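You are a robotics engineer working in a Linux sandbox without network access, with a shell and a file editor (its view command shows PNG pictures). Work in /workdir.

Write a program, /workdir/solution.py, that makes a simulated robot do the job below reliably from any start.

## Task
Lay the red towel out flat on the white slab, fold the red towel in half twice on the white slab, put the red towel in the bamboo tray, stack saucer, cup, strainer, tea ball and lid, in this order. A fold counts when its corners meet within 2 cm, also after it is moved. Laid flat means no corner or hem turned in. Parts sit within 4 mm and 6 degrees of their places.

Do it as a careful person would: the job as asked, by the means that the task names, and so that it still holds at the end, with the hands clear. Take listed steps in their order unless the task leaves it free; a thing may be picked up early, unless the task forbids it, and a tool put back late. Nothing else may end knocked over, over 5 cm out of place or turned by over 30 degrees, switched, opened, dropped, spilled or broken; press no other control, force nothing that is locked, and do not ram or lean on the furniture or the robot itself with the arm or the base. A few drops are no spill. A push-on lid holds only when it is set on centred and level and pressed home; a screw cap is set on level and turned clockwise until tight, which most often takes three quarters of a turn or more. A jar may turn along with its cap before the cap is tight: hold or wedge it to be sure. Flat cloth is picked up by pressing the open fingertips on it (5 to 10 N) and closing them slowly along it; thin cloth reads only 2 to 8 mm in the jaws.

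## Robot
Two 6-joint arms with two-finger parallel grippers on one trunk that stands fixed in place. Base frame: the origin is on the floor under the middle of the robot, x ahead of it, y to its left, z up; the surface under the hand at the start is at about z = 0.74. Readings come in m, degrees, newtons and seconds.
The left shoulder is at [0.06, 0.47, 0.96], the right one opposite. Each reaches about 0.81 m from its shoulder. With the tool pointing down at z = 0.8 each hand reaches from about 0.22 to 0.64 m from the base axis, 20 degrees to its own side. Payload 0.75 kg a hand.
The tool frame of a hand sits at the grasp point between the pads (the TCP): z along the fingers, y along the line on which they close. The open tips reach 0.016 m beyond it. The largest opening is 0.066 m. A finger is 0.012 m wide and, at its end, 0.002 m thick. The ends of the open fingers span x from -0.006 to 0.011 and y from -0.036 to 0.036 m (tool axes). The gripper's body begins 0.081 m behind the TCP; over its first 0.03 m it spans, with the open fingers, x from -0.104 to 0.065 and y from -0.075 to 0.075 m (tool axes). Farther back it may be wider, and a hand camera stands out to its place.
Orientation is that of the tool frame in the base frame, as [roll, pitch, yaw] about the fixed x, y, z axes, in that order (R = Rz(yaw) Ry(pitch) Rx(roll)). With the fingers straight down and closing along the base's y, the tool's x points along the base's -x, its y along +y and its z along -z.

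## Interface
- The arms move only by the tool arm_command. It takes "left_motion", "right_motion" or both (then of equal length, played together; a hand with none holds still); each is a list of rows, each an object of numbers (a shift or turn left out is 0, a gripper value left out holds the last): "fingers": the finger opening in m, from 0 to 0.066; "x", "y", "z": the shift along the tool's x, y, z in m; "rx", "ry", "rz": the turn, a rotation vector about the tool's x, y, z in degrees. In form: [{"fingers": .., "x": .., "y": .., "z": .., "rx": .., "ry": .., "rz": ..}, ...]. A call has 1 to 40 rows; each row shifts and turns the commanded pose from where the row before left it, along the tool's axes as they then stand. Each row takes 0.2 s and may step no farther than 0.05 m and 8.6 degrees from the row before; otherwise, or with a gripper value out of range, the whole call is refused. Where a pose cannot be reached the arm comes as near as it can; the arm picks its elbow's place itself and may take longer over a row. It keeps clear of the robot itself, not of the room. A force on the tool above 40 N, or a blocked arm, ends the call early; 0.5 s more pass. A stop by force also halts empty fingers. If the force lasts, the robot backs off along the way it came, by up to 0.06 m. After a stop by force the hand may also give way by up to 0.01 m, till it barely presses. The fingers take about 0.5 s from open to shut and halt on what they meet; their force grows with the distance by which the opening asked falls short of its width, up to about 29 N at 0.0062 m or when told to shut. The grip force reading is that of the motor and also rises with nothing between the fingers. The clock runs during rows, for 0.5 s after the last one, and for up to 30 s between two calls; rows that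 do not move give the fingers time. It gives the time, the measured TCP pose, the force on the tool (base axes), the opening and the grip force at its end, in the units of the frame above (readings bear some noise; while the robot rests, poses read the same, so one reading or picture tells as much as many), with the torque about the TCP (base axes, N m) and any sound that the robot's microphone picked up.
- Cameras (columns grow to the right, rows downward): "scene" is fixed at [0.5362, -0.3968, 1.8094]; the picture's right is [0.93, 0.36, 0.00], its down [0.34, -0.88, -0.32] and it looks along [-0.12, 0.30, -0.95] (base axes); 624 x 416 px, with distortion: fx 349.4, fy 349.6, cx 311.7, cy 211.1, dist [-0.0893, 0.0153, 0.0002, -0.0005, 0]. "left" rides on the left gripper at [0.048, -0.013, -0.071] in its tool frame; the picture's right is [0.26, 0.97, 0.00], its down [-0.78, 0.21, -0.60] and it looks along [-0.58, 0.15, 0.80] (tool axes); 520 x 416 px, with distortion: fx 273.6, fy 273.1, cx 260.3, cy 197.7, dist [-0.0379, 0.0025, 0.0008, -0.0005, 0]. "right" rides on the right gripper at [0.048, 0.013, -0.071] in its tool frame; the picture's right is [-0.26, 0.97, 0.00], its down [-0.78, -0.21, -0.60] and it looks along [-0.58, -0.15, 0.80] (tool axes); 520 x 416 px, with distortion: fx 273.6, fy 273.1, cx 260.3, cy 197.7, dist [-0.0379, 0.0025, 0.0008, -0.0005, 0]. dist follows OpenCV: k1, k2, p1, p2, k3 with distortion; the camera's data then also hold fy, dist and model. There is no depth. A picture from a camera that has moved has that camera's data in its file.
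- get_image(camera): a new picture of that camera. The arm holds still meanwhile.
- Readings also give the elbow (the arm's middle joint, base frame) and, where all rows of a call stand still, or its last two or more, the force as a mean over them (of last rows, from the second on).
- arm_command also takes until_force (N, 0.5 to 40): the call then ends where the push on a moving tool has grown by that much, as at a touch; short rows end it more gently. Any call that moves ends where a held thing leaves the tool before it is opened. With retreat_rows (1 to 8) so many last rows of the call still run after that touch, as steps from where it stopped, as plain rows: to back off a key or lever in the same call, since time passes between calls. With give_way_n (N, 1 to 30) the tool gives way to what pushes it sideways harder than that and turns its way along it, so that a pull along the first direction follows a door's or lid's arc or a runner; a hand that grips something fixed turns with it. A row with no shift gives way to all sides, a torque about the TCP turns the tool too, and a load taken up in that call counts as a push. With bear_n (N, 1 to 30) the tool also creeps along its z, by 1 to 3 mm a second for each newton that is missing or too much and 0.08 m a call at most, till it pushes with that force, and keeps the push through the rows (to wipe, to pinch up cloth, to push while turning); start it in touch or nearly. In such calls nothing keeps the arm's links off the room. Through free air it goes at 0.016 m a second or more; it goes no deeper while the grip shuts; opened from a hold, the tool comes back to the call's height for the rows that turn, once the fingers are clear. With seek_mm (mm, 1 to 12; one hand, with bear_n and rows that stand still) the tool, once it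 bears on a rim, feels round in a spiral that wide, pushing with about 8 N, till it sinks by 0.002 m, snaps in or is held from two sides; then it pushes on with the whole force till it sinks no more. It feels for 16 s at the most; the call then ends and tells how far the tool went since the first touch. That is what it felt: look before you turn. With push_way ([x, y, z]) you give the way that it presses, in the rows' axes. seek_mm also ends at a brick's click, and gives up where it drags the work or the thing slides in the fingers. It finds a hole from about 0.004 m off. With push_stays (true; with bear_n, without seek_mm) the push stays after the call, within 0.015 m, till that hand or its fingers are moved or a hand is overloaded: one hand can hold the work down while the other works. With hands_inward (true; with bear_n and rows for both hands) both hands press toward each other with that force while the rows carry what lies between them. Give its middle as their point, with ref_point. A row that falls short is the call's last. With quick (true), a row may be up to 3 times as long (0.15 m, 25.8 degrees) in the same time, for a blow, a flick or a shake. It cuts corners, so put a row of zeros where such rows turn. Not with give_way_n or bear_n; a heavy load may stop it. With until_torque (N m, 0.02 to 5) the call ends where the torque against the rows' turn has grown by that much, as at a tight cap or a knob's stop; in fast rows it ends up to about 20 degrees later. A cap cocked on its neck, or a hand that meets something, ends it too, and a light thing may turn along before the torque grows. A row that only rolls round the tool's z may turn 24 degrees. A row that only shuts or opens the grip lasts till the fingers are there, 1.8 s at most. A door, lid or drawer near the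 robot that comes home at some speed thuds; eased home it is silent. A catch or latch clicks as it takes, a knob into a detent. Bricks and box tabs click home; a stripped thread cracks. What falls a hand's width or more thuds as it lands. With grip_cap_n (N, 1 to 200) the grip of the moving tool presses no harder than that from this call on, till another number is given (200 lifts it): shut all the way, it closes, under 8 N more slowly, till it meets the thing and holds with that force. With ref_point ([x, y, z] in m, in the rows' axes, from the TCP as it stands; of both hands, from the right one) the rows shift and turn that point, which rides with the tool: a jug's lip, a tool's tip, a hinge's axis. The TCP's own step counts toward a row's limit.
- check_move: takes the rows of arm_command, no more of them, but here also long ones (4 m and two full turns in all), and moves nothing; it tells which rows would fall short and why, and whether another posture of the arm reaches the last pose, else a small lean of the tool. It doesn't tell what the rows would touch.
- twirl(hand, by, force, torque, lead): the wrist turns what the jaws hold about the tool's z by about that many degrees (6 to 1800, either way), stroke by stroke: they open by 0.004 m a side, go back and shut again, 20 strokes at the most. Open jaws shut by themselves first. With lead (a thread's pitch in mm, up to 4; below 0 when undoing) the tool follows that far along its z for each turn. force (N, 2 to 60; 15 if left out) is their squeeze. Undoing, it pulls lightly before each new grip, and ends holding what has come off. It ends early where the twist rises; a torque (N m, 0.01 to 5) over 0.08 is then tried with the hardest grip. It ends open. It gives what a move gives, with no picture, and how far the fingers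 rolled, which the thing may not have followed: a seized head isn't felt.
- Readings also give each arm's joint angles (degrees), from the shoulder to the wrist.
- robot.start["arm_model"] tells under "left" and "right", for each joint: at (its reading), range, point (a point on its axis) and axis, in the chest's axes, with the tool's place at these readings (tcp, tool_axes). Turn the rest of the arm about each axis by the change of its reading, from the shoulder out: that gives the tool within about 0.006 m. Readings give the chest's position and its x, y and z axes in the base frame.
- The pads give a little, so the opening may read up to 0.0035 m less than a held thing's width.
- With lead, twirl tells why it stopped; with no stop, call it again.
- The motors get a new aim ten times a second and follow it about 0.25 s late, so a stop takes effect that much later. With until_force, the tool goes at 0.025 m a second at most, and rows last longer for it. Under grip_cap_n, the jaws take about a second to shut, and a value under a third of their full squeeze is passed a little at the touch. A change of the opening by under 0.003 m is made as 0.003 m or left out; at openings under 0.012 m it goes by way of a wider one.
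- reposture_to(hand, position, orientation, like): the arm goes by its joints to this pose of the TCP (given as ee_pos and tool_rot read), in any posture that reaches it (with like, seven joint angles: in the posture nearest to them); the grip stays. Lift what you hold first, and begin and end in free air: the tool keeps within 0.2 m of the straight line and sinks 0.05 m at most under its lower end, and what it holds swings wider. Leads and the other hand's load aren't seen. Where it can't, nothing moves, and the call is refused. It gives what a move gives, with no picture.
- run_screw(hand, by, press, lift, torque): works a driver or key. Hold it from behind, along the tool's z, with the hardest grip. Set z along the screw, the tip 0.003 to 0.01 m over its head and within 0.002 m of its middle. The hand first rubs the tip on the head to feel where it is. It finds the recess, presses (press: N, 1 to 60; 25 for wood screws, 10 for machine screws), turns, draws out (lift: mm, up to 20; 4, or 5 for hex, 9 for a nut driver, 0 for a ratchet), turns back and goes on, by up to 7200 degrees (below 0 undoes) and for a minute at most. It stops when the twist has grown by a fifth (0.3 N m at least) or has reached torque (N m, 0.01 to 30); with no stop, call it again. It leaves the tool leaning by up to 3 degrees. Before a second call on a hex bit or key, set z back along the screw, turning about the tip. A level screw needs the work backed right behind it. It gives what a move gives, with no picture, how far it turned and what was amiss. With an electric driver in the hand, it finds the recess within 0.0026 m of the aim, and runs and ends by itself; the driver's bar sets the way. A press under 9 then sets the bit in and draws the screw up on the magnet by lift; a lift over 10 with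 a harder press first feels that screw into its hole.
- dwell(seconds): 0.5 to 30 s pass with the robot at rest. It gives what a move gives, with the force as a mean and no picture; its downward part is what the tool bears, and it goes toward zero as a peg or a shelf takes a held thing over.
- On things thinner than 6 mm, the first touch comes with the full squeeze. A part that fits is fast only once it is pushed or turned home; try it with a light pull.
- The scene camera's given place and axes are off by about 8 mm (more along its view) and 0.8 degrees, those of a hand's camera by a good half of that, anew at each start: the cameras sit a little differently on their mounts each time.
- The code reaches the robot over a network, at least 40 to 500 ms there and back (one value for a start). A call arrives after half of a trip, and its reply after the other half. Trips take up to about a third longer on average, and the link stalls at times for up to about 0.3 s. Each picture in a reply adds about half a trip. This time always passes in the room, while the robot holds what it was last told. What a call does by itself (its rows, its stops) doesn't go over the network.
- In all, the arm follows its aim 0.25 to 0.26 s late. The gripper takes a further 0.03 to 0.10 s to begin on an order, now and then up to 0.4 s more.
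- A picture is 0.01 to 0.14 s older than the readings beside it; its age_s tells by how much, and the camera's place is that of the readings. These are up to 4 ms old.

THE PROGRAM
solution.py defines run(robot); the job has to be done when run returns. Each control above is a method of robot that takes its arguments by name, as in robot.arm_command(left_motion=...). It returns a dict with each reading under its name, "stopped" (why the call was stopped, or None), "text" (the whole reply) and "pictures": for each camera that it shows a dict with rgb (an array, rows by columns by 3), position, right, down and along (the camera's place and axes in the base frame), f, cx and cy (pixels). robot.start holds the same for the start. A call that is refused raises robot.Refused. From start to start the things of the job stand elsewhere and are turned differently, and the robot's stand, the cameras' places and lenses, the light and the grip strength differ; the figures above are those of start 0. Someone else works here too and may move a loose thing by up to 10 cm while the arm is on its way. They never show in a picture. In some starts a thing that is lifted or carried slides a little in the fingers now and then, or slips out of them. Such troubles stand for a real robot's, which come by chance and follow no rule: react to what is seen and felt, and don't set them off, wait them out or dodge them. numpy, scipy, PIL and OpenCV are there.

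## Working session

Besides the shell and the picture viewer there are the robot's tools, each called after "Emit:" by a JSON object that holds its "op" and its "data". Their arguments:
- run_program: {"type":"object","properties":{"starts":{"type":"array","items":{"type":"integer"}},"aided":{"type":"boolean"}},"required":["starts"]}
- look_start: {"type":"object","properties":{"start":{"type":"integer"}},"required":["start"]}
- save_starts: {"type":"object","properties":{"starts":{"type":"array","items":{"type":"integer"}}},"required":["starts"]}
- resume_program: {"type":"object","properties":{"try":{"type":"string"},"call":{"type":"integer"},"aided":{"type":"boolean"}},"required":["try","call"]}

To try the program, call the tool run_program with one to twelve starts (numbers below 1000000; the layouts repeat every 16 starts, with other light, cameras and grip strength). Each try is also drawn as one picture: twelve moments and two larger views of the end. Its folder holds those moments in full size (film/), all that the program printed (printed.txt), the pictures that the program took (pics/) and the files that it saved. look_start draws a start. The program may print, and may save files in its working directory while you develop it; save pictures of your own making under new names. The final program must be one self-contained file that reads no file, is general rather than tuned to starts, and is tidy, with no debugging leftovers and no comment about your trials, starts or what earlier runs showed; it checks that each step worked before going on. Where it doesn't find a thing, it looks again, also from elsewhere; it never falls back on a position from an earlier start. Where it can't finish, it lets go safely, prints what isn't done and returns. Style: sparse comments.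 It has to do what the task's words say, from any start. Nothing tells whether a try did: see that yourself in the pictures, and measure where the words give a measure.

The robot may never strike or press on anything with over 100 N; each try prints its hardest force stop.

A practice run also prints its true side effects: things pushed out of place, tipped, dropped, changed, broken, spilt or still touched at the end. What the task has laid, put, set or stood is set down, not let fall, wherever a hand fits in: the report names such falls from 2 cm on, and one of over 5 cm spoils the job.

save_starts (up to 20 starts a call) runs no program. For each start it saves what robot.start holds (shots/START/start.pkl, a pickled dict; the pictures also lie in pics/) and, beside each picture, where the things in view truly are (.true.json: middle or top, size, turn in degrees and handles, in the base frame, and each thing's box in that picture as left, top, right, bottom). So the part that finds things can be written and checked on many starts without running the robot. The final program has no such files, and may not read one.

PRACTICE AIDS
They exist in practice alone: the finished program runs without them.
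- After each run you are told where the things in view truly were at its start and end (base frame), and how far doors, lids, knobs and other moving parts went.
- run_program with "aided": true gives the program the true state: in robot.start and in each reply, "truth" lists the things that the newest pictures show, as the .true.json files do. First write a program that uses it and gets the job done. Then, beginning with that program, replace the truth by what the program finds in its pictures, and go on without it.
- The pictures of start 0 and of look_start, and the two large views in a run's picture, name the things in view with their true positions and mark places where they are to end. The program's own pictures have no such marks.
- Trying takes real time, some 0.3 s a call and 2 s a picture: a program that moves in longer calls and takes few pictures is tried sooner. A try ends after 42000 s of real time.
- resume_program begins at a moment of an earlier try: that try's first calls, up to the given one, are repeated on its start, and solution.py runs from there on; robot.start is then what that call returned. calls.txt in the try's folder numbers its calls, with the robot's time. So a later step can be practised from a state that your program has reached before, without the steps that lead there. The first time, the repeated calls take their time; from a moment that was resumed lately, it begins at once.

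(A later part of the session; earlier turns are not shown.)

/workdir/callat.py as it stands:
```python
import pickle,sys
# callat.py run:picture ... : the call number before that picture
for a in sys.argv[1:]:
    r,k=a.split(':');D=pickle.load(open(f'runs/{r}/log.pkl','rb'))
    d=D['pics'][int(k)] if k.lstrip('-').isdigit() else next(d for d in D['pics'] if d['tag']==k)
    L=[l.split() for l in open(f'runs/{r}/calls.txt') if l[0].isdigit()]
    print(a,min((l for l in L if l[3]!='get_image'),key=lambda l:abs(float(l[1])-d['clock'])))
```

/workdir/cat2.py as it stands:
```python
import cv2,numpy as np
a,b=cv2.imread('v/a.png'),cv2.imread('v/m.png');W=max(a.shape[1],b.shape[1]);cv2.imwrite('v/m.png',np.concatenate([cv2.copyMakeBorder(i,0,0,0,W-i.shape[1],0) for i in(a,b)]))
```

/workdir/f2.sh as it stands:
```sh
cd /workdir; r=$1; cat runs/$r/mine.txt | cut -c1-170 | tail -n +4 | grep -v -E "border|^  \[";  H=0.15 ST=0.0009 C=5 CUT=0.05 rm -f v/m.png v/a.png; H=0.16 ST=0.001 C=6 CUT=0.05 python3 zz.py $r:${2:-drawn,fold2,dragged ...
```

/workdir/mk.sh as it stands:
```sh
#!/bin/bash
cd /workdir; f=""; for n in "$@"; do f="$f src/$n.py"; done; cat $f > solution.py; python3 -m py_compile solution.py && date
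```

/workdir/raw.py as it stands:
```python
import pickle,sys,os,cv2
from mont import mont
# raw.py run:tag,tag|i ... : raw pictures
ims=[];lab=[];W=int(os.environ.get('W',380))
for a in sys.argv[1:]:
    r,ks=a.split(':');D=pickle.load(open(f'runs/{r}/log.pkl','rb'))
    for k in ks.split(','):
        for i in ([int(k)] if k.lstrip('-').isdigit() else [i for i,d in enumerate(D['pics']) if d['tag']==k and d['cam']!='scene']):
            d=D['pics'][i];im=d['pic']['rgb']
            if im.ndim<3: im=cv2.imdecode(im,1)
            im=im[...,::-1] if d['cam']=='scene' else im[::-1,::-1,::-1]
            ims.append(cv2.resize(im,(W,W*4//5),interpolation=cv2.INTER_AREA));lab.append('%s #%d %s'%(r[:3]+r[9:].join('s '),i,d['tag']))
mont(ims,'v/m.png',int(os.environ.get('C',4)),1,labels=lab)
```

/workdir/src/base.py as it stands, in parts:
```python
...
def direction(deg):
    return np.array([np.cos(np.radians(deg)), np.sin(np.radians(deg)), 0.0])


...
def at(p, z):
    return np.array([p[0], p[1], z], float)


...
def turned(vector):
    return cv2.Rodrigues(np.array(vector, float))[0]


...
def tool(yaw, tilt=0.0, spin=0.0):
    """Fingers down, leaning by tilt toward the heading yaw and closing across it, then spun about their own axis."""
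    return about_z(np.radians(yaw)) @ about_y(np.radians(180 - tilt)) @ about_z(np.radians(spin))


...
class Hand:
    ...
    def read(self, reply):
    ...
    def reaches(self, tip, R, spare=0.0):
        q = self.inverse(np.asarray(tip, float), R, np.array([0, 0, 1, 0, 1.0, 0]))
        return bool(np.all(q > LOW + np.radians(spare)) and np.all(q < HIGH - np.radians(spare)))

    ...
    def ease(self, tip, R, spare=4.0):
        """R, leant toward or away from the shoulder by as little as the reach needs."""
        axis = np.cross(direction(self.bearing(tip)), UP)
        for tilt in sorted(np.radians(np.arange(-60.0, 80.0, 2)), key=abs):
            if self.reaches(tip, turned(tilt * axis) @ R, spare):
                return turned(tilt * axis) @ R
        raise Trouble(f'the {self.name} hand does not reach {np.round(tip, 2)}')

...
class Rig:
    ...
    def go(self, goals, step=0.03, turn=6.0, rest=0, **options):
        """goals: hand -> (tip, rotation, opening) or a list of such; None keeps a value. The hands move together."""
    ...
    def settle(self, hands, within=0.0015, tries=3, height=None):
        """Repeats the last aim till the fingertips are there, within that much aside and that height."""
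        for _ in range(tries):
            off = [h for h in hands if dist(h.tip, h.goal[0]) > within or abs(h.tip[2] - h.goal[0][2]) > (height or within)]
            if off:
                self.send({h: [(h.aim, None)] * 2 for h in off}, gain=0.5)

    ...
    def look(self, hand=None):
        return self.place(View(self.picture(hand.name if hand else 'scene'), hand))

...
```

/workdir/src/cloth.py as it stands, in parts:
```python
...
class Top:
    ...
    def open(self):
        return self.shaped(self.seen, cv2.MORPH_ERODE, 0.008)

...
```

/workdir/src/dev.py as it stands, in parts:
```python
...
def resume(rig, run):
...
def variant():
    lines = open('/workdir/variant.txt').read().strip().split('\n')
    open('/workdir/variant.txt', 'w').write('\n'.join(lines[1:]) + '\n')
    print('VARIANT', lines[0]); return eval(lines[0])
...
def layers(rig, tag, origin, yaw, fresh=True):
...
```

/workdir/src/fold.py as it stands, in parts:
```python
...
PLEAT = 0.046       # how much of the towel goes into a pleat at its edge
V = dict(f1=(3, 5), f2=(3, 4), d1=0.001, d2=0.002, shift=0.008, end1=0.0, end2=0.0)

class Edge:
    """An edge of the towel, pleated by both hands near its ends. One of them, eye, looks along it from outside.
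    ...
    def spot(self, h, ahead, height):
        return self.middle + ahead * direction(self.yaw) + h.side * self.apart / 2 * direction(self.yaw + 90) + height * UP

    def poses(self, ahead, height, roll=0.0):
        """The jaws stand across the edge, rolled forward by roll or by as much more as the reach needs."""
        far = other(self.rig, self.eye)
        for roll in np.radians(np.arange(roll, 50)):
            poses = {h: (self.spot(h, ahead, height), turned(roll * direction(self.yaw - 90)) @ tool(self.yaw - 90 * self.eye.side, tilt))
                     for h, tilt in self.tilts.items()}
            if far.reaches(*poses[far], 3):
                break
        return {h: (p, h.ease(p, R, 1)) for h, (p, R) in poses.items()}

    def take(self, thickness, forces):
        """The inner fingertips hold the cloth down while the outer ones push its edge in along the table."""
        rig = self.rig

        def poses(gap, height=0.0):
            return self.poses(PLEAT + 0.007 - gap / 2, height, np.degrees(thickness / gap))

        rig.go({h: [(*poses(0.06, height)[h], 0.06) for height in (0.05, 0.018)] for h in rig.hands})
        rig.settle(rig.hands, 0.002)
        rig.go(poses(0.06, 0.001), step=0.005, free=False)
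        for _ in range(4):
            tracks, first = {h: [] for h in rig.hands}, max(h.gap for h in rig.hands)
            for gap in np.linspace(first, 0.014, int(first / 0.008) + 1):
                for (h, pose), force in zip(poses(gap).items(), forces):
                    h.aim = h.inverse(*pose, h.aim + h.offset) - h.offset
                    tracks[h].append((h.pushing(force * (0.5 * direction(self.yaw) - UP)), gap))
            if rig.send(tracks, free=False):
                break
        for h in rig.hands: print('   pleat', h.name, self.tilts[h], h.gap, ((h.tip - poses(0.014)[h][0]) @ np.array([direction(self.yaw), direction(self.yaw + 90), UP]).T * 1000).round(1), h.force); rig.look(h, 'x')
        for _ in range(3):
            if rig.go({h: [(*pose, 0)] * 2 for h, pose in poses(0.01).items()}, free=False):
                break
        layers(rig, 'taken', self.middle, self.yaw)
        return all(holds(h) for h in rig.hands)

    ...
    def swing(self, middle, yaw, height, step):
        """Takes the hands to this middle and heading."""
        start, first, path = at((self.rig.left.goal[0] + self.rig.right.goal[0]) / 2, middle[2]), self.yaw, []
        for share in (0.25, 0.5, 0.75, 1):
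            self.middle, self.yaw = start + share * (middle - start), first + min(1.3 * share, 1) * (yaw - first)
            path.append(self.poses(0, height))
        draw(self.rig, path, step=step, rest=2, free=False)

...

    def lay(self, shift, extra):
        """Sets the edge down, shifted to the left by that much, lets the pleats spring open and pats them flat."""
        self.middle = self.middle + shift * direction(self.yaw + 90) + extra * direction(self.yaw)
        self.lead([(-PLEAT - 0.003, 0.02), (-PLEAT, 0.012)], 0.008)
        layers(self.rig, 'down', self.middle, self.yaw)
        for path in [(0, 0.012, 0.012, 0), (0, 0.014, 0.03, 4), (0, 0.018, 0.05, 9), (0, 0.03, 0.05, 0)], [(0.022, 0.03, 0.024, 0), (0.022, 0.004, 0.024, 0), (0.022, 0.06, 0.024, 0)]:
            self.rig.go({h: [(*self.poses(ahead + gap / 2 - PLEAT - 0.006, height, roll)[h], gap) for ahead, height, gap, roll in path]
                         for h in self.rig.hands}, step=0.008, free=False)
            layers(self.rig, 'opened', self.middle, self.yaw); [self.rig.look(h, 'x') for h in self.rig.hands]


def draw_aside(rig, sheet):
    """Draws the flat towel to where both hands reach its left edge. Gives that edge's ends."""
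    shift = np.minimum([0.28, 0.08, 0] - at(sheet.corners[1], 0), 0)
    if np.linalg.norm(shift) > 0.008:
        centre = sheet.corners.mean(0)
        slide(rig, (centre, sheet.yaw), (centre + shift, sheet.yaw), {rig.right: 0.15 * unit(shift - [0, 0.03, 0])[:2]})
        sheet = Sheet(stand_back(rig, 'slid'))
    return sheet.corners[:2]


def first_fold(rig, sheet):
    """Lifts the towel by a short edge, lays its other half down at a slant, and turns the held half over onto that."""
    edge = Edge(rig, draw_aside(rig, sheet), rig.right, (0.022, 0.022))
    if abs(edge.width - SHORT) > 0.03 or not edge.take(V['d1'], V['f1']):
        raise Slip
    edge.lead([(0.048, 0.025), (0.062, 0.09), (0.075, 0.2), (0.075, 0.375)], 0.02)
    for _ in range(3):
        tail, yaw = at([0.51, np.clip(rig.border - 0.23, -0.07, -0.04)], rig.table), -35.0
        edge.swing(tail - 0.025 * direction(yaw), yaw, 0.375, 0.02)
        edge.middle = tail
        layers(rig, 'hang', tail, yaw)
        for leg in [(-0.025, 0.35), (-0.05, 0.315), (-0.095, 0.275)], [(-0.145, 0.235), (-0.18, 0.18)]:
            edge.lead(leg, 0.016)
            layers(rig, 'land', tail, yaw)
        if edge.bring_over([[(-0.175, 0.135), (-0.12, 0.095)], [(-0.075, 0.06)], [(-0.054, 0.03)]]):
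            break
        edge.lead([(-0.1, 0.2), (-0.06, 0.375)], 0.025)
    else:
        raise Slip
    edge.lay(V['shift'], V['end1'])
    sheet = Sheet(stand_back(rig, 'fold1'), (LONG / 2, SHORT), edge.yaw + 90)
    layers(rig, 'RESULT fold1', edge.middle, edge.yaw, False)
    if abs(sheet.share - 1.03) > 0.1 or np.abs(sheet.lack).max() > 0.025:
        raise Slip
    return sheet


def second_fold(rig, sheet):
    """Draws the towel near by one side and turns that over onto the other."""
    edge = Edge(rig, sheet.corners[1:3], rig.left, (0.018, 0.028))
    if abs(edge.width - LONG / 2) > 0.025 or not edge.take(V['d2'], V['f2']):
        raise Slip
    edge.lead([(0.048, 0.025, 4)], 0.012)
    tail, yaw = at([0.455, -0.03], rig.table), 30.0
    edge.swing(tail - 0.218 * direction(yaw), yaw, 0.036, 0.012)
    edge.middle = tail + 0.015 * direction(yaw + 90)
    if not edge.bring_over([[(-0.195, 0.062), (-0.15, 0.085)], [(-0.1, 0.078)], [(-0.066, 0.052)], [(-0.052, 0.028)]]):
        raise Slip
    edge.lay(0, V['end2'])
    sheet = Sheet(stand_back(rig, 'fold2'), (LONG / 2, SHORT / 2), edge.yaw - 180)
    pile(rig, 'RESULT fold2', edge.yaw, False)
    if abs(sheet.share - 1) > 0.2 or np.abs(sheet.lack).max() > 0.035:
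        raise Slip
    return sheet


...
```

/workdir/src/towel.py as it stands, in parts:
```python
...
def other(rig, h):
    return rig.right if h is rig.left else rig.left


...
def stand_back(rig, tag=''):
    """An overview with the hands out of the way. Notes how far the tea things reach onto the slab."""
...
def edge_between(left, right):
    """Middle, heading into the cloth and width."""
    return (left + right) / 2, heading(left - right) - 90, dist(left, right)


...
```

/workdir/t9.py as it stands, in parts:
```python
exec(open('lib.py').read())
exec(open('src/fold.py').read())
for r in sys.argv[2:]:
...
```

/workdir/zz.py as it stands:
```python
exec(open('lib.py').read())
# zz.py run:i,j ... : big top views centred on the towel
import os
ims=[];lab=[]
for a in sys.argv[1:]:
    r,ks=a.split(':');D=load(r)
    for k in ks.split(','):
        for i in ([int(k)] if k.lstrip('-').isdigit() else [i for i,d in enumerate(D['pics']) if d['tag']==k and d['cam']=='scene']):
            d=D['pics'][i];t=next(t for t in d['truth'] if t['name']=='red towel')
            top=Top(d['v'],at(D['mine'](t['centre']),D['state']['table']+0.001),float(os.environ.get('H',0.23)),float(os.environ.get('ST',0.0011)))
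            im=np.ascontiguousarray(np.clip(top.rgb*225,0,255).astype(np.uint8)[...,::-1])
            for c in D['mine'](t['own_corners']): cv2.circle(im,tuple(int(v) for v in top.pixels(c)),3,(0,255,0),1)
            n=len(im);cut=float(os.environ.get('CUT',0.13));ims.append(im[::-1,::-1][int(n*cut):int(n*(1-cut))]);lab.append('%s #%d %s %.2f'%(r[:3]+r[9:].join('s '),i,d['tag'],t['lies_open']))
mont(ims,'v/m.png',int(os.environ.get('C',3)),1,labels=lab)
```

View /workdir/v/m.png

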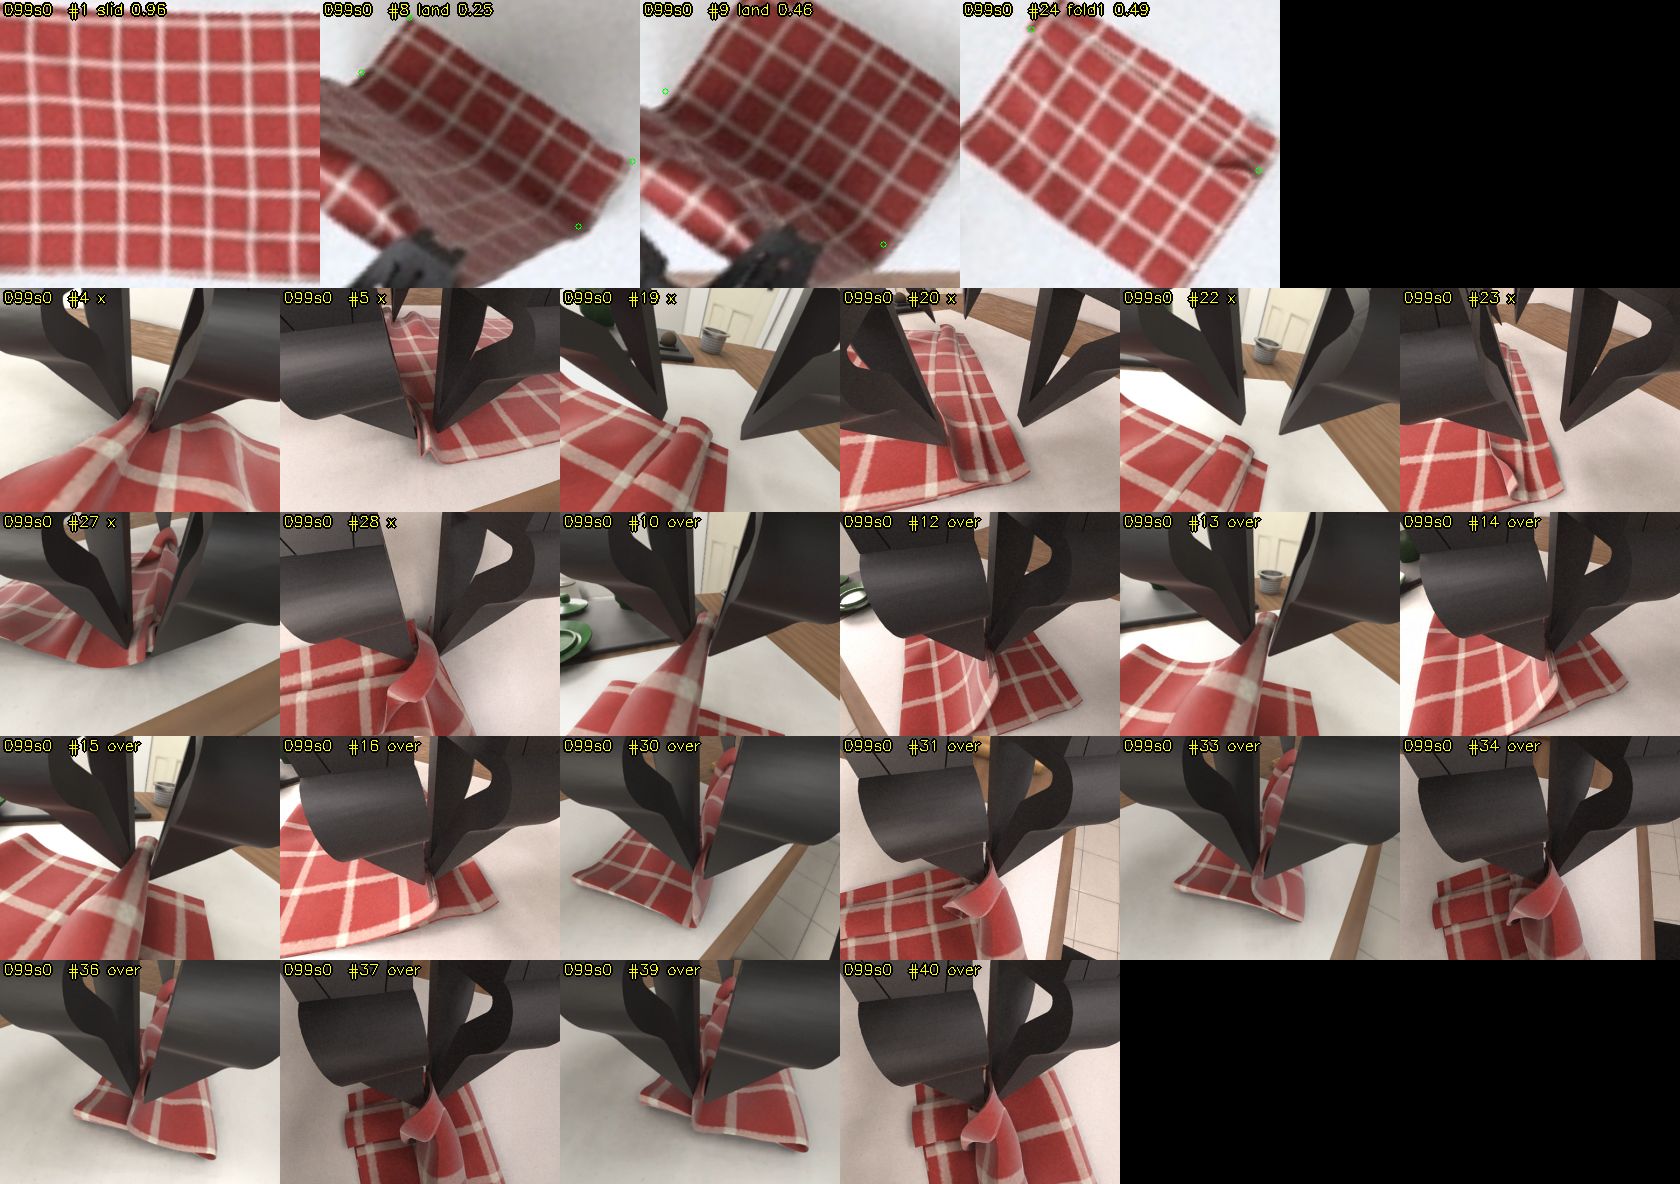

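```bash
cd /workdir && cp src/fold.py old/fold_v6.py && python3 - <<'E'
s=open('src/fold.py').read()
a=s.index("    def poses(self, ahead, height, roll=0.0):");b=s.index("    def take(")
s=s[:a]+'''    def poses(self, ahead, height, roll=0.0, gap=0.0):
        """The jaws stand across the edge with the rear fingertips there, rolled forward by roll or as the reach needs."""
        far = other(self.rig, self.eye)
        for roll in np.radians(np.arange(roll, 50)):
            poses = {h: (self.spot(h, ahead + gap / 2 * np.cos(roll), height + gap / 2 * np.sin(roll)),
                         turned(roll * direction(self.yaw - 90)) @ tool(self.yaw - 90 * self.eye.side, tilt)) for h, tilt in self.tilts.items()}
            if far.reaches(*poses[far], 3):
                break
        return {h: (p, h.ease(p, R, 1)) for h, (p, R) in poses.items()}

'''+s[b:]
a=s.index("        for path in [(0, 0.012, 0.012, 0)");b=s.index("def draw_aside")
s=s[:a]+'''        for path in V['flip']:
            self.rig.go({h: [(*self.poses(ahead / 1000, (height + thick) / 1000, roll, gap / 1000)[h], gap / 1000) for ahead, height, gap, roll in path]
                         for h in self.rig.hands}, step=0.006, free=False)
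            layers(self.rig, 'opened', self.middle, self.yaw); [self.rig.look(h, 'x') for h in self.rig.hands]


'''+s[b:]
s=s.replace("def lay(self, shift, extra):","def lay(self, shift, extra, thick):").replace("edge.lay(V['shift'], V['end1'])","edge.lay(V['shift'], V['end1'], 0)").replace("edge.lay(0, V['end2'])","edge.lay(0, V['end2'], 3)")
s=s.replace("end1=0.0, end2=0.0)","end1=0.0, end2=0.0,\n         flip=[[(-52, 10, 12, 0), (-54, 9, 30, 8), (-57, 8, 45, 15), (-56, 5, 45, 20)], [(-46, 6, 45, 20), (-36, 12, 40, 20), (-22, 14, 35, 20)], [(-10, 8, 30, 20), (-6, 3, 30, 20), (-6, 50, 30, 20)]])")
s=s.replace("at([0.51, np.clip(rig.border - 0.23, -0.07, -0.04)], rig.table), -35.0","at([0.515, np.clip(rig.border - 0.23, -0.07, -0.04)], rig.table), -35.0").replace("edge.swing(tail - 0.025 * direction(yaw), yaw, 0.375, 0.02)","edge.swing(tail, yaw, 0.375, 0.02)")
s=s.replace("for leg in [(-0.025, 0.35), (-0.05, 0.315), (-0.095, 0.275)], [(-0.145, 0.235), (-0.18, 0.18)]:","for leg in [[(0, 0.35), (-0.025, 0.315), (-0.07, 0.275), (-0.12, 0.235), (-0.16, 0.18)]]:").replace("[[(-0.175, 0.135), (-0.12, 0.095)], [(-0.075, 0.06)]","[[(-0.16, 0.135), (-0.11, 0.09)], [(-0.075, 0.06)]")
open('src/fold.py','w').write(s)
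E
cat dry.py | head -60; ./mk.sh base cam calib cloth dev towel flat tray fold e46; python3 dry.py | tail -60
```

```text
import pickle,sys,traceback,types
exec(''.join(open(f'src/{n}.py').read() for n in 'base cam calib cloth towel flat tray fold'.split()))
import builtins
P=builtins.print
def print(*a,**k): pass
mine=lambda r,c:np.array([np.array([0.455,0.015,0.74])-0.097*direction(60)]*4)
pile=layers=close_look=from_corner=held_corners=tell=lambda *a,**k: ""
truth=lambda *a,**k: {"own_corners":0}; Rig.seen=None
start=pickle.load(open('shots/0/start.pkl','rb'))
W={}
def send(self,tracks,free=True,gain=1,**o):
    st=[f for f in traceback.extract_stack() if f.name not in('send','go','draw','<module>','lead','settle')]
    key='/'.join('%s:%d'%(f.name,f.lineno) for f in st[-2:]); w=W.setdefault(key,[1,99,1,1,0])
    for steps in zip(*tracks.values()):
        for h,(q,g) in zip(tracks,steps):
            h.q=h.aim=h.order=h.slack=q
            if g is not None: h.gap=max(g,0.002)
        B=[h.balls(*h.pose,h.gap) for h in self.hands]
        w[0]=min(w[0],space(*B)); w[1]=min([w[1]]+[np.degrees(min((h.q-LOW).min(),(HIGH-h.q).min())) for h in tracks])
        for c,r in B:
            w[2]=min(w[2],(np.hypot(np.maximum(c[:,0]-0.185,0),np.maximum(c[:,2]-0.833,0))-r).min()); w[3]=min(w[3],(c[:,2]-r)[np.r_[:14,22]].min()-0.74)
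        w[4]=max([w[4]]+[np.degrees(np.arccos(min(-h.pose[1][2,2],1))) for h in tracks])
    return True
Rig.send=send
Rig.fingers=lambda s,hs,o,**k:[setattr(h,'gap',o) for h in hs]
def fake(c,yaw,size):
    return types.SimpleNamespace(corners=np.array([at(c,0.74)+a*size[1]/2*direction(yaw)+b*size[0]/2*direction(yaw+90) for a,b in((1,1),(-1,1),(-1,-1),(1,-1))]),yaw=yaw,share=1,lack=np.zeros(4))
NOW={}
def see_corner(rig,h,guess,yaw,tag=''):
    NOW[h]=guess; return guess,yaw,30
_slide=slide
def slide(rig,a,b,s): NOW['slid']=b; _slide(rig,a,b,s)
def stand_back(rig,tag=''): park(rig); return tag
def Sheet(tag,size=(LONG,SHORT),yaw=0):
    if tag in('slid','laid'): return fake(*NOW['slid'],size)
    m,y,w=edge_between(NOW[rig.left],NOW[rig.right]); return fake(m-(0.0975 if tag=='fold1' else 0.0675)*direction(y),yaw,size)
Rig.look=lambda *a:None
def Top(v,c,*a): return types.SimpleNamespace(rim=np.array([c]*30))
find_corners=lambda t:[]
find_tray=lambda rig:(np.array([nearest_x(rig) + 0.182, min(-0.45, rig.slab[1] - 0.43), rig.table]), 0.0)
for sx,sy,b,DY in ((0.448,-0.02,0.24,10),(0.448,0.03,0.145,0),(0.448,0.08,0.2,-8),(0.498,-0.07,0.23,10),(0.498,0.03,0.24,0)):
    rig=Rig(types.SimpleNamespace(start=start)); rig.slab=np.array([sx,sy,0.74]); rig.border=sy+b; park(rig); W.clear(); P('==',sx,sy,b)
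    s=fake([near_hem(rig)+0.135,lane(rig)],0,(LONG,SHORT))
    try:
        for k in range(4*len(sys.argv[1:])): sweep(rig,s,k); park(rig)
        turned_in(rig,s); park(rig); square_up(rig,s,0,0); park(rig)
        for h in rig.hands: h.gap=0.002
        lay_out(rig); park(rig)
        stow(rig,second_fold(rig,first_fold(rig,s)))
    except (Trouble,Slip): P(traceback.format_exc()[-400:])
    for k,w in W.items():
        if w[0]<0.012 or w[1]<0.3 or w[2]<0.012 or w[3]<0.02 or w[4]>35: P('  %-42s apart %.0f joint %.1f stand %.0f low %.0f tilt %.0f'%(k,w[0]*1e3,w[1],w[2]*1e3,w[3]*1e3,w[4]))
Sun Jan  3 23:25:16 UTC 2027
== 0.448 -0.02 0.24
  lay_out:992/stretch:950                    apart 243 joint 35.0 stand 213 low 352 tilt 35
  lay_out:992/stretch:952                    apart 253 joint 36.1 stand 345 low 359 tilt 35
  lay_out:993                                apart 177 joint 17.6 stand 69 low 87 tilt 35
  first_fold:1283                            apart 23 joint 2.3 stand 39 low 64 tilt 45
  first_fold:1286/swing:1239                 apart 36 joint 1.3 stand 281 low 375 tilt 52
  first_fold:1290                            apart 36 joint 3.2 stand 155 low 231 tilt 50
  first_fold:1297/lay:1263                   apart 36 joint 3.0 stand 136 low 44 tilt 36
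  second_fold:1312/swing:1239                apart 29 joint 16.5 stand 10 low 85 tilt 22
== 0.448 0.03 0.145
  lay_out:992/stretch:952                    apart 253 joint 27.4 stand 329 low 359 tilt 35
  lay_out:993                                apart 177 joint 6.1 stand 69 low 87 tilt 35
  first_fold:1283                            apart 23 joint 2.3 stand 39 low 64 tilt 45
  first_fold:1286/swing:1239                 apart 36 joint 0.2 stand 284 low 367 tilt 55
  first_fold:1290                            apart 36 joint 3.1 stand 155 low 231 tilt 53
  first_fold:1297/lay:1263                   apart 36 joint 3.1 stand 132 low 36 tilt 41
  second_fold:1312/swing:1239                apart 29 joint 16.5 stand 10 low 85 tilt 22
== 0.448 0.08 0.2
  lay_out:992/stretch:952                    apart 253 joint 40.3 stand 353 low 359 tilt 35
  lay_out:993                                apart 177 joint 18.8 stand 69 low 87 tilt 35
  first_fold:1283                            apart 23 joint 2.3 stand 39 low 64 tilt 45
  first_fold:1286/swing:1239                 apart 36 joint 1.3 stand 281 low 375 tilt 52
  first_fold:1290                            apart 36 joint 3.2 stand 155 low 231 tilt 50
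  first_fold:1297/lay:1263                   apart 36 joint 3.0 stand 136 low 44 tilt 36
  second_fold:1312/swing:1239                apart 29 joint 16.5 stand 10 low 85 tilt 22
== 0.498 -0.07 0.23
  lay_out:992/stretch:950                    apart 253 joint 7.7 stand 213 low 351 tilt 40
  lay_out:992/stretch:952                    apart 261 joint 5.3 stand 285 low 353 tilt 39
  lay_out:993                                apart 177 joint 6.2 stand 106 low 87 tilt 46
  stand_back:33/park:519                     apart 59 joint 12.6 stand 107 low 101 tilt 37
  first_fold:1283                            apart 25 joint 3.6 stand 44 low 64 tilt 46
  first_fold:1286/swing:1239                 apart 35 joint 0.8 stand 271 low 364 tilt 57
  first_fold:1290                            apart 36 joint 2.1 stand 155 low 231 tilt 55
  first_fold:1297/lay:1263                   apart 36 joint 3.0 stand 127 low 26 tilt 46
  second_fold:1312/swing:1239                apart 29 joint 13.8 stand 10 low 85 tilt 22
== 0.498 0.03 0.24
  lay_out:992/stretch:950                    apart 243 joint 22.7 stand 213 low 352 tilt 35
  lay_out:992/stretch:952                    apart 253 joint 24.0 stand 325 low 359 tilt 35
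  lay_out:993                                apart 177 joint 6.3 stand 106 low 87 tilt 37
  first_fold:1283                            apart 25 joint 3.6 stand 44 low 64 tilt 46
  first_fold:1286/swing:1239                 apart 36 joint 2.8 stand 281 low 375 tilt 52
  first_fold:1290                            apart 36 joint 3.2 stand 155 low 231 tilt 50
  first_fold:1297/lay:1263                   apart 36 joint 3.0 stand 136 low 44 tilt 36
  second_fold:1312/swing:1239                apart 29 joint 16.5 stand 10 low 85 tilt 22
```

```bash
cd /workdir && sed -i 's/at(\[0.515, np.clip/at([max(0.5, nearest_x(rig) + 0.222), np.clip/' src/fold.py && echo "dict()" > variant.txt && ./mk.sh base cam calib cloth dev towel flat tray fold e46
```

```text
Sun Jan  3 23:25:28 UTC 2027
```

Emit:
{"op": "resume_program", "data": {"try": "099_start0", "call": 98, "aided": true}}

```text
start 0: the program ran to its end; ended at 274 s after 80 calls; force stops 0; side effects: towel tray was pushed out of place; tea towel is still touched; picture: runs/100_start0/film.png
truly, at the start (base frame, m): red towel middle [0.526, 0.111, 0.76], its own corners [[0.582, 0.207, 0.742], [0.473, 0.121, 0.741], [0.503, -0.007, 0.741], [0.597, 0.148, 0.744]], 25% lying open; white slab top [0.448, -0.02, 0.74], turned -90.0 degrees; towel tray top [0.464, -0.36, 0.746], turned -104.0 degrees; green saucer middle [0.318, 0.258, 0.757], turned -25.0 degrees; green tea cup middle [0.421, 0.372, 0.783], turned -90.0 degrees; tea strainer middle [0.634, 0.316, 0.761], turned 72.0 degrees; pressed tea ball middle [0.535, 0.277, 0.762], turned -91.0 degrees; green cup lid middle [0.309, 0.372, 0.766], turned 86.0 degrees; tea board middle [0.423, 0.325, 0.747], turned -90.0 degrees
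truly, at the end (base frame, m): red towel middle [0.406, -0.024, 0.754], its own corners [[0.462, -0.084, 0.754], [0.458, -0.124, 0.741], [0.397, -0.097, 0.773], [0.408, -0.083, 0.798]], 21% lying open; white slab top [0.448, -0.02, 0.74], turned -90.0 degrees; towel tray top [0.425, -0.448, 0.746], turned -90.0 degrees; green saucer middle [0.318, 0.258, 0.757], turned -25.0 degrees; green tea cup middle [0.421, 0.372, 0.783], turned -90.0 degrees; tea strainer middle [0.634, 0.316, 0.761], turned 72.0 degrees; pressed tea ball middle [0.535, 0.277, 0.762], turned -91.0 degrees; green cup lid middle [0.309, 0.372, 0.766], turned 86.0 degrees; tea board middle [0.423, 0.325, 0.747], turned -90.0 degrees; bamboo tray middle [0.425, -0.448, 0.751], turned -90.0 degrees
RESULT fold1 t=244 pairs 42 55 cross 270 264 all 273 [[-18, 130, 11], [23, 125, 1], [28, -139, 3], [-24, -140, 18]]
RESULT slip ['line 1452, in second_fold']
```

```bash
cd /workdir && W=280 bash f2.sh 100_start0 slid,fold1,fold2,dragged,stowed x
```

```text
   sheet 0.999 yaw -2 [ 99. 104.  99. 110.] [8. 8. 7. 1.] [3. 6. 8. 5.]
   sheet 1.023 yaw -2 [ 99. 103. 110. 107.] [2. 3. 2. 2.] [ 3.  4. 12.  4.]
    corner left [549.  94.] yaw -94 legs 35
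    corner right [281.  95.] yaw -90 legs 38
   pleat left 20.0 0.0133 [ 4.4 -2.   2.3] [ 4.7 -2.6  4.3]
   pleat right 9.0 0.0144 [4.1 1.9 1.7] [-3.6 -5.2 12.7]
taken t=206 pairs 336 342 cross 265 266 all 438 [[48, 131, 1], [384, 117, 1], [385, -149, 2], [44, -133, 18]] hands [52, 112, 3] [49, -110, 2] 0.0106 0.0024
hang t=216 pairs 343 354 cross 265 261 all 436 [[-3, 127, 371], [-8, 120, 28], [13, -140, 27], [-15, -138, 380]] hands [-2, 111, 375] [-1, -113, 372] 0.0108 0.0024
land t=221 pairs 239 255 cross 268 267 all 365 [[-164, 129, 177], [-2, 124, 1], [7, -143, 3], [-160, -138, 196]] hands [-160, 113, 178] [-157, -113, 180] 0.0105 0.0022
    over left [558.  72.] yaw -125 legs 14
    over right [ 425. -165.] yaw 57 legs 47
over -29 281 t=224 pairs 142 159 cross 270 267 all 311 [[-93, 153, 88], [18, 135, 1], [-3, -132, 3], [-123, -115, 105]]
    over left [570.  63.] yaw -125 legs 32
    over right [ 425. -164.] yaw 57 legs 49
over -33 270 t=226 pairs 111 107 cross 268 267 all 299 [[-95, 123, 58], [0, 135, 1], [-2, -132, 3], [-79, -144, 76]]
    over left [569.  63.] yaw -121 legs 29
    over right [ 425. -164.] yaw 57 legs 39
over -32 270 t=229 pairs 60 72 cross 269 267 all 283 [[-52, 130, 30], [1, 135, 1], [-2, -132, 3], [-60, -138, 45]]
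down t=231 pairs 48 57 cross 270 267 all 274 [[-46, 130, 12], [1, 127, 1], [-2, -140, 4], [-54, -139, 27]] hands [-44, 114, 14] [-48, -114, 12] 0.0106 0.0022
opened t=233 pairs 42 60 cross 269 265 all 273 [[-34, 130, 13], [6, 125, 1], [-1, -141, 4], [-59, -138, 15]] hands [-34, 113, 12] [-36, -113, 13] 0.0451 0.0451
opened t=235 pairs 40 33 cross 261 265 all 271 [[-31, 128, 13], [7, 126, 1], [11, -139, 3], [-8, -131, 28]] hands [-3, 112, 22] [-8, -114, 18] 0.0351 0.0352
opened t=239 pairs 42 55 cross 270 264 all 273 [[-18, 130, 11], [23, 125, 1], [28, -139, 3], [-24, -140, 18]] hands [7, 113, 56] [7, -116, 52] 0.0301 0.0303
   sheet 1.010 yaw 57 [ 96. 121.  94. 124.] [-9. 10.  7. 19.] [9. 5. 7. 8.]
RESULT fold1 t=244 pairs 42 55 cross 270 264 all 273 [[-18, 130, 11], [23, 125, 1], [28, -139, 3], [-24, -140, 18]]
    corner left [291. -84.] yaw 59 legs 59
    corner right [ 448. -179.] yaw 59 legs 57
   pleat left 8.0 0.0126 [ 4.8 -6.1  1.8] [-5.8  9.6  7.5]
   pleat right -22 0.0144 [2.  1.3 2.7] [6.3 2.5 5.4]
taken t=257 pairs 43 33 cross 232 235 all 242 [[273, -52, 10], [270, -94, 1], [35, -94, 4], [43, -78, 32]] hands [51, 64, 3] [50, -66, 3] 0.0045 0.0058
    over left [446.  50.] yaw -70 legs 27
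    over right [ 490. -103.] yaw 122 legs 4
over 18 154 t=265 pairs 43 31 cross 182 176 all 182 [[-11, -78, 9], [-12, -120, 1], [-163, -131, 91], [-154, -114, 115]]
    over left [467.  51.] yaw -82 legs 30
    over right [472. -82.] yaw 100 legs 10
over 5 152 t=268 pairs 42 30 cross 132 124 all 138 [[-7, -80, 9], [-7, -121, 1], [-99, -115, 84], [-92, -98, 108]]
    over left [472.  53.] yaw -87 legs 25
    over right [467. -75.] yaw 93 legs 11
over -1 155 t=271 pairs 43 31 cross 93 92 all 107 [[-2, -78, 13], [-3, -119, 1], [-73, -99, 57], [-64, -84, 82]]
    over left [424.  78.] yaw -75 legs 36
    over right [467. -72.] yaw 89 legs 17
over 13 185 t=273 pairs 42 31 cross 70 74 all 86 [[5, -80, 14], [-8, -118, 1], [-61, -78, 33], [-47, -67, 58]]
RESULT slip ['line 1452, in second_fold']
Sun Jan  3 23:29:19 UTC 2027
```

View /workdir/v/m.png

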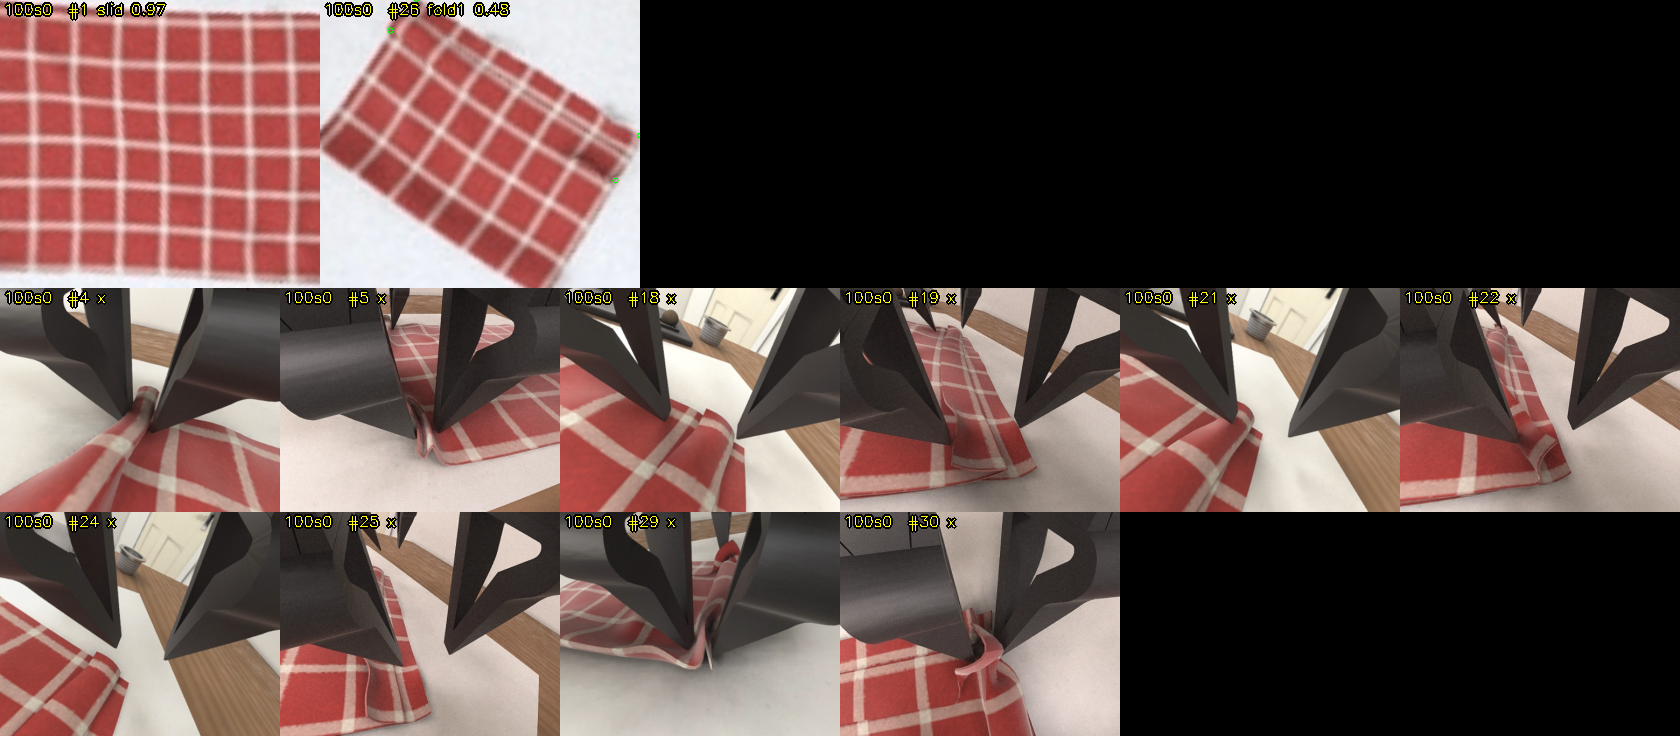

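```bash
cd /workdir && python3 callat.py 100_start0:down && cat > src/e51.py <<'E'

def job(rig):
    resume(rig, '087'); V.update(variant()); rig.look(None, 'x')
    edge = Edge.__new__(Edge); edge.rig, edge.eye, edge.insets = rig, rig.right, (0.022, 0.022)
    m, edge.yaw, edge.apart = edge_between(rig.left.tip, rig.right.tip)
    edge.middle = at(m, rig.table) + PLEAT * direction(edge.yaw); edge.tilts = {rig.left: 20, rig.right: 9}
    for path in V['flip']:
        rig.go({h: [(*edge.poses(ahead / 1000, height / 1000, roll, gap / 1000)[h], gap / 1000) for ahead, height, gap, roll in path] for h in rig.hands}, step=0.006, free=False)
        layers(rig, 'opened', edge.middle, edge.yaw); [rig.look(h, 'x') for h in rig.hands]
    stand_back(rig, 'fold1'); layers(rig, 'RESULT', edge.middle, edge.yaw, False)
E
echo "dict(flip=[[(-52, 10, 12, 0), (-54, 10, 30, 10), (-58, 10, 40, 25), (-58, 7.5, 40, 35)], [(-28, 7, 40, 35)], [(-23, 11, 40, 35), (-14, 14, 35, 35)], [(-2, 13, 30, 35), (8, 10, 30, 35)], [(8, 40, 30, 35)]])" > variant.txt; ./mk.sh base cam calib cloth dev towel flat tray fold e51
```

```text
100_start0:down ['135', '230.9', 's', 'arm_command']
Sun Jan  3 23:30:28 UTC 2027
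```

Emit:
{"op": "resume_program", "data": {"try": "100_start0", "call": 135, "aided": true}}

```text
start 0: the program ran to its end; ended at 248 s after 24 calls; force stops 0; side effects: towel tray was pushed out of place; picture: runs/101_start0/film.png
truly, at the start (base frame, m): red towel middle [0.526, 0.111, 0.76], its own corners [[0.582, 0.207, 0.742], [0.473, 0.121, 0.741], [0.503, -0.007, 0.741], [0.597, 0.148, 0.744]], 25% lying open; white slab top [0.448, -0.02, 0.74], turned -90.0 degrees; towel tray top [0.464, -0.36, 0.746], turned -104.0 degrees; green saucer middle [0.318, 0.258, 0.757], turned -25.0 degrees; green tea cup middle [0.421, 0.372, 0.783], turned -90.0 degrees; tea strainer middle [0.634, 0.316, 0.761], turned 72.0 degrees; pressed tea ball middle [0.535, 0.277, 0.762], turned -91.0 degrees; green cup lid middle [0.309, 0.372, 0.766], turned 86.0 degrees; tea board middle [0.423, 0.325, 0.747], turned -90.0 degrees
truly, at the end (base frame, m): red towel middle [0.436, -0.019, 0.743], its own corners [[0.583, 0.061, 0.749], [0.565, 0.071, 0.741], [0.469, -0.177, 0.744], [0.467, -0.183, 0.745]], 51% lying open; white slab top [0.448, -0.02, 0.74], turned -90.0 degrees; towel tray top [0.425, -0.448, 0.746], turned -90.0 degrees; green saucer middle [0.318, 0.258, 0.757], turned -25.0 degrees; green tea cup middle [0.421, 0.372, 0.783], turned -90.0 degrees; tea strainer middle [0.634, 0.316, 0.761], turned 72.0 degrees; pressed tea ball middle [0.535, 0.277, 0.762], turned -91.0 degrees; green cup lid middle [0.309, 0.372, 0.766], turned 86.0 degrees; bamboo tray middle [0.425, -0.448, 0.751], turned -90.0 degrees; tea board middle [0.423, 0.325, 0.747], turned -90.0 degrees
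RESULT t=248 pairs 22 6 cross 270 266 all 272 [[14, 136, 9], [-6, 135, 1], [51, -125, 4], [52, -131, 5]]
```

```bash
cd /workdir && sed -i 's/| tail -n +4 //' f2.sh && W=280 bash f2.sh 101_start0 fold1 x
```

```text
VARIANT dict(flip=[[(-52, 10, 12, 0), (-54, 10, 30, 10), (-58, 10, 40, 25), (-58, 7.5, 40, 35)], [(-28, 7, 40, 35)], [(-23, 11, 40, 35), (-14, 14, 35, 35)], [(-2, 13, 30,
opened t=233 pairs 43 61 cross 273 267 all 275 [[-44, 132, 11], [-2, 128, 1], [1, -139, 3], [-59, -141, 14]] hands [-43, 113, 20] [-45, -115, 15] 0.04 0.0398
opened t=236 pairs 37 61 cross 269 262 all 273 [[-37, 131, 12], [-3, 133, 1], [26, -128, 4], [-33, -138, 13]] hands [-12, 112, 24] [-21, -111, 15] 0.04 0.0398
opened t=238 pairs 29 64 cross 271 265 all 276 [[-23, 130, 23], [-4, 134, 1], [44, -127, 4], [-18, -141, 14]] hands [0, 112, 29] [-2, -117, 14] 0.0351 0.0349
opened t=240 pairs 22 38 cross 268 265 all 272 [[6, 133, 19], [-6, 135, 1], [51, -123, 4], [25, -133, 30]] hands [19, 112, 22] [18, -115, 13] 0.0301 0.0297
opened t=242 pairs 22 6 cross 270 266 all 272 [[14, 136, 9], [-6, 135, 1], [51, -125, 4], [52, -131, 5]] hands [16, 114, 45] [19, -117, 36] 0.0301 0.0298
RESULT t=248 pairs 22 6 cross 270 266 all 272 [[14, 136, 9], [-6, 135, 1], [51, -125, 4], [52, -131, 5]]
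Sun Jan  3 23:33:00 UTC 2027
```

View /workdir/v/m.png

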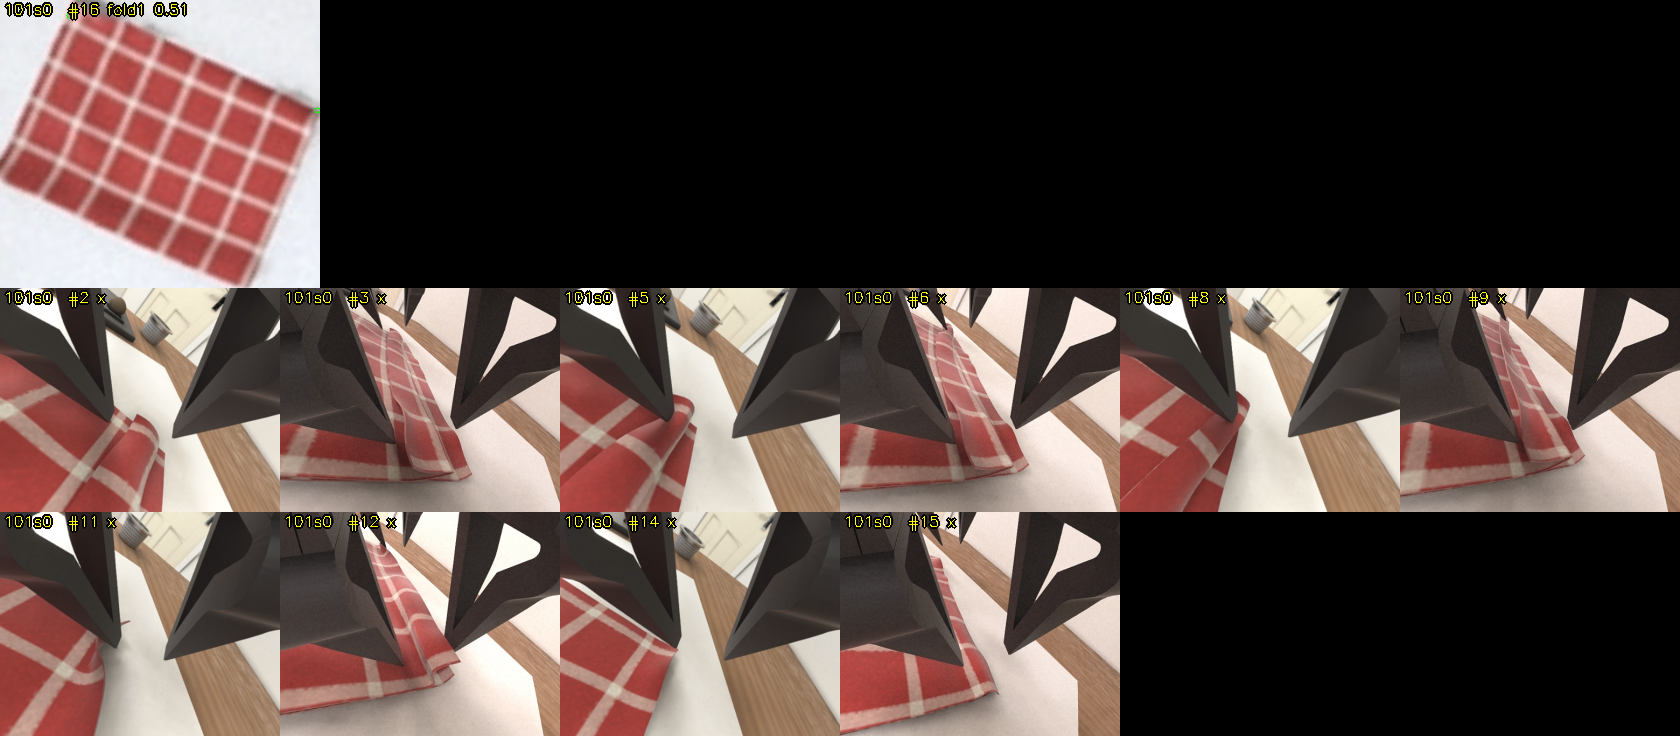

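```bash
cd /workdir && python3 - <<'E'
s=open('src/e51.py').read()
s=s.replace("step=0.006, free=False)","step=0.006, rest=1)\n        if path is V['flip'][0]: rig.settle(rig.hands, 0.002, height=0.0008)")
open('src/e51.py','w').write(s)
E
echo "dict(flip=[[(-52, 12, 12, 0), (-54, 12, 30, 10), (-60, 12, 40, 25), (-64, 9, 40, 35), (-58, 8, 40, 35)], [(-35, 8, 40, 35)], [(-30, 11, 40, 35), (-21, 14, 40, 35)], [(-10, 13, 40, 35), (0, 11, 40, 35)], [(0, 40, 30, 35)]])" > variant.txt; ./mk.sh base cam calib cloth dev towel flat tray fold e51
```

```text
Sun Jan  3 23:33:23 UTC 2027
```

Emit:
{"op": "resume_program", "data": {"try": "100_start0", "call": 135, "aided": true}}

```text
start 0: the program ran to its end; ended at 252 s after 27 calls; force stops 0; side effects: towel tray was pushed out of place; picture: runs/102_start0/film.png
truly, at the start (base frame, m): red towel middle [0.526, 0.111, 0.76], its own corners [[0.582, 0.207, 0.742], [0.473, 0.121, 0.741], [0.503, -0.007, 0.741], [0.597, 0.148, 0.744]], 25% lying open; white slab top [0.448, -0.02, 0.74], turned -90.0 degrees; towel tray top [0.464, -0.36, 0.746], turned -104.0 degrees; green saucer middle [0.318, 0.258, 0.757], turned -25.0 degrees; green tea cup middle [0.421, 0.372, 0.783], turned -90.0 degrees; tea strainer middle [0.634, 0.316, 0.761], turned 72.0 degrees; pressed tea ball middle [0.535, 0.277, 0.762], turned -91.0 degrees; green cup lid middle [0.309, 0.372, 0.766], turned 86.0 degrees; tea board middle [0.423, 0.325, 0.747], turned -90.0 degrees
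truly, at the end (base frame, m): red towel middle [0.43, -0.007, 0.743], its own corners [[0.55, 0.075, 0.751], [0.58, 0.047, 0.741], [0.425, -0.17, 0.744], [0.431, -0.148, 0.758]], 48% lying open; white slab top [0.448, -0.02, 0.74], turned -90.0 degrees; towel tray top [0.425, -0.448, 0.746], turned -90.0 degrees; green saucer middle [0.318, 0.258, 0.757], turned -25.0 degrees; green tea cup middle [0.421, 0.372, 0.783], turned -90.0 degrees; tea strainer middle [0.634, 0.316, 0.761], turned 72.0 degrees; pressed tea ball middle [0.535, 0.277, 0.762], turned -91.0 degrees; green cup lid middle [0.309, 0.372, 0.766], turned 86.0 degrees; bamboo tray middle [0.425, -0.448, 0.751], turned -90.0 degrees; tea board middle [0.423, 0.325, 0.747], turned -90.0 degrees
RESULT t=252 pairs 42 27 cross 253 267 all 275 [[-21, 130, 11], [19, 123, 1], [10, -143, 4], [3, -122, 18]]
```

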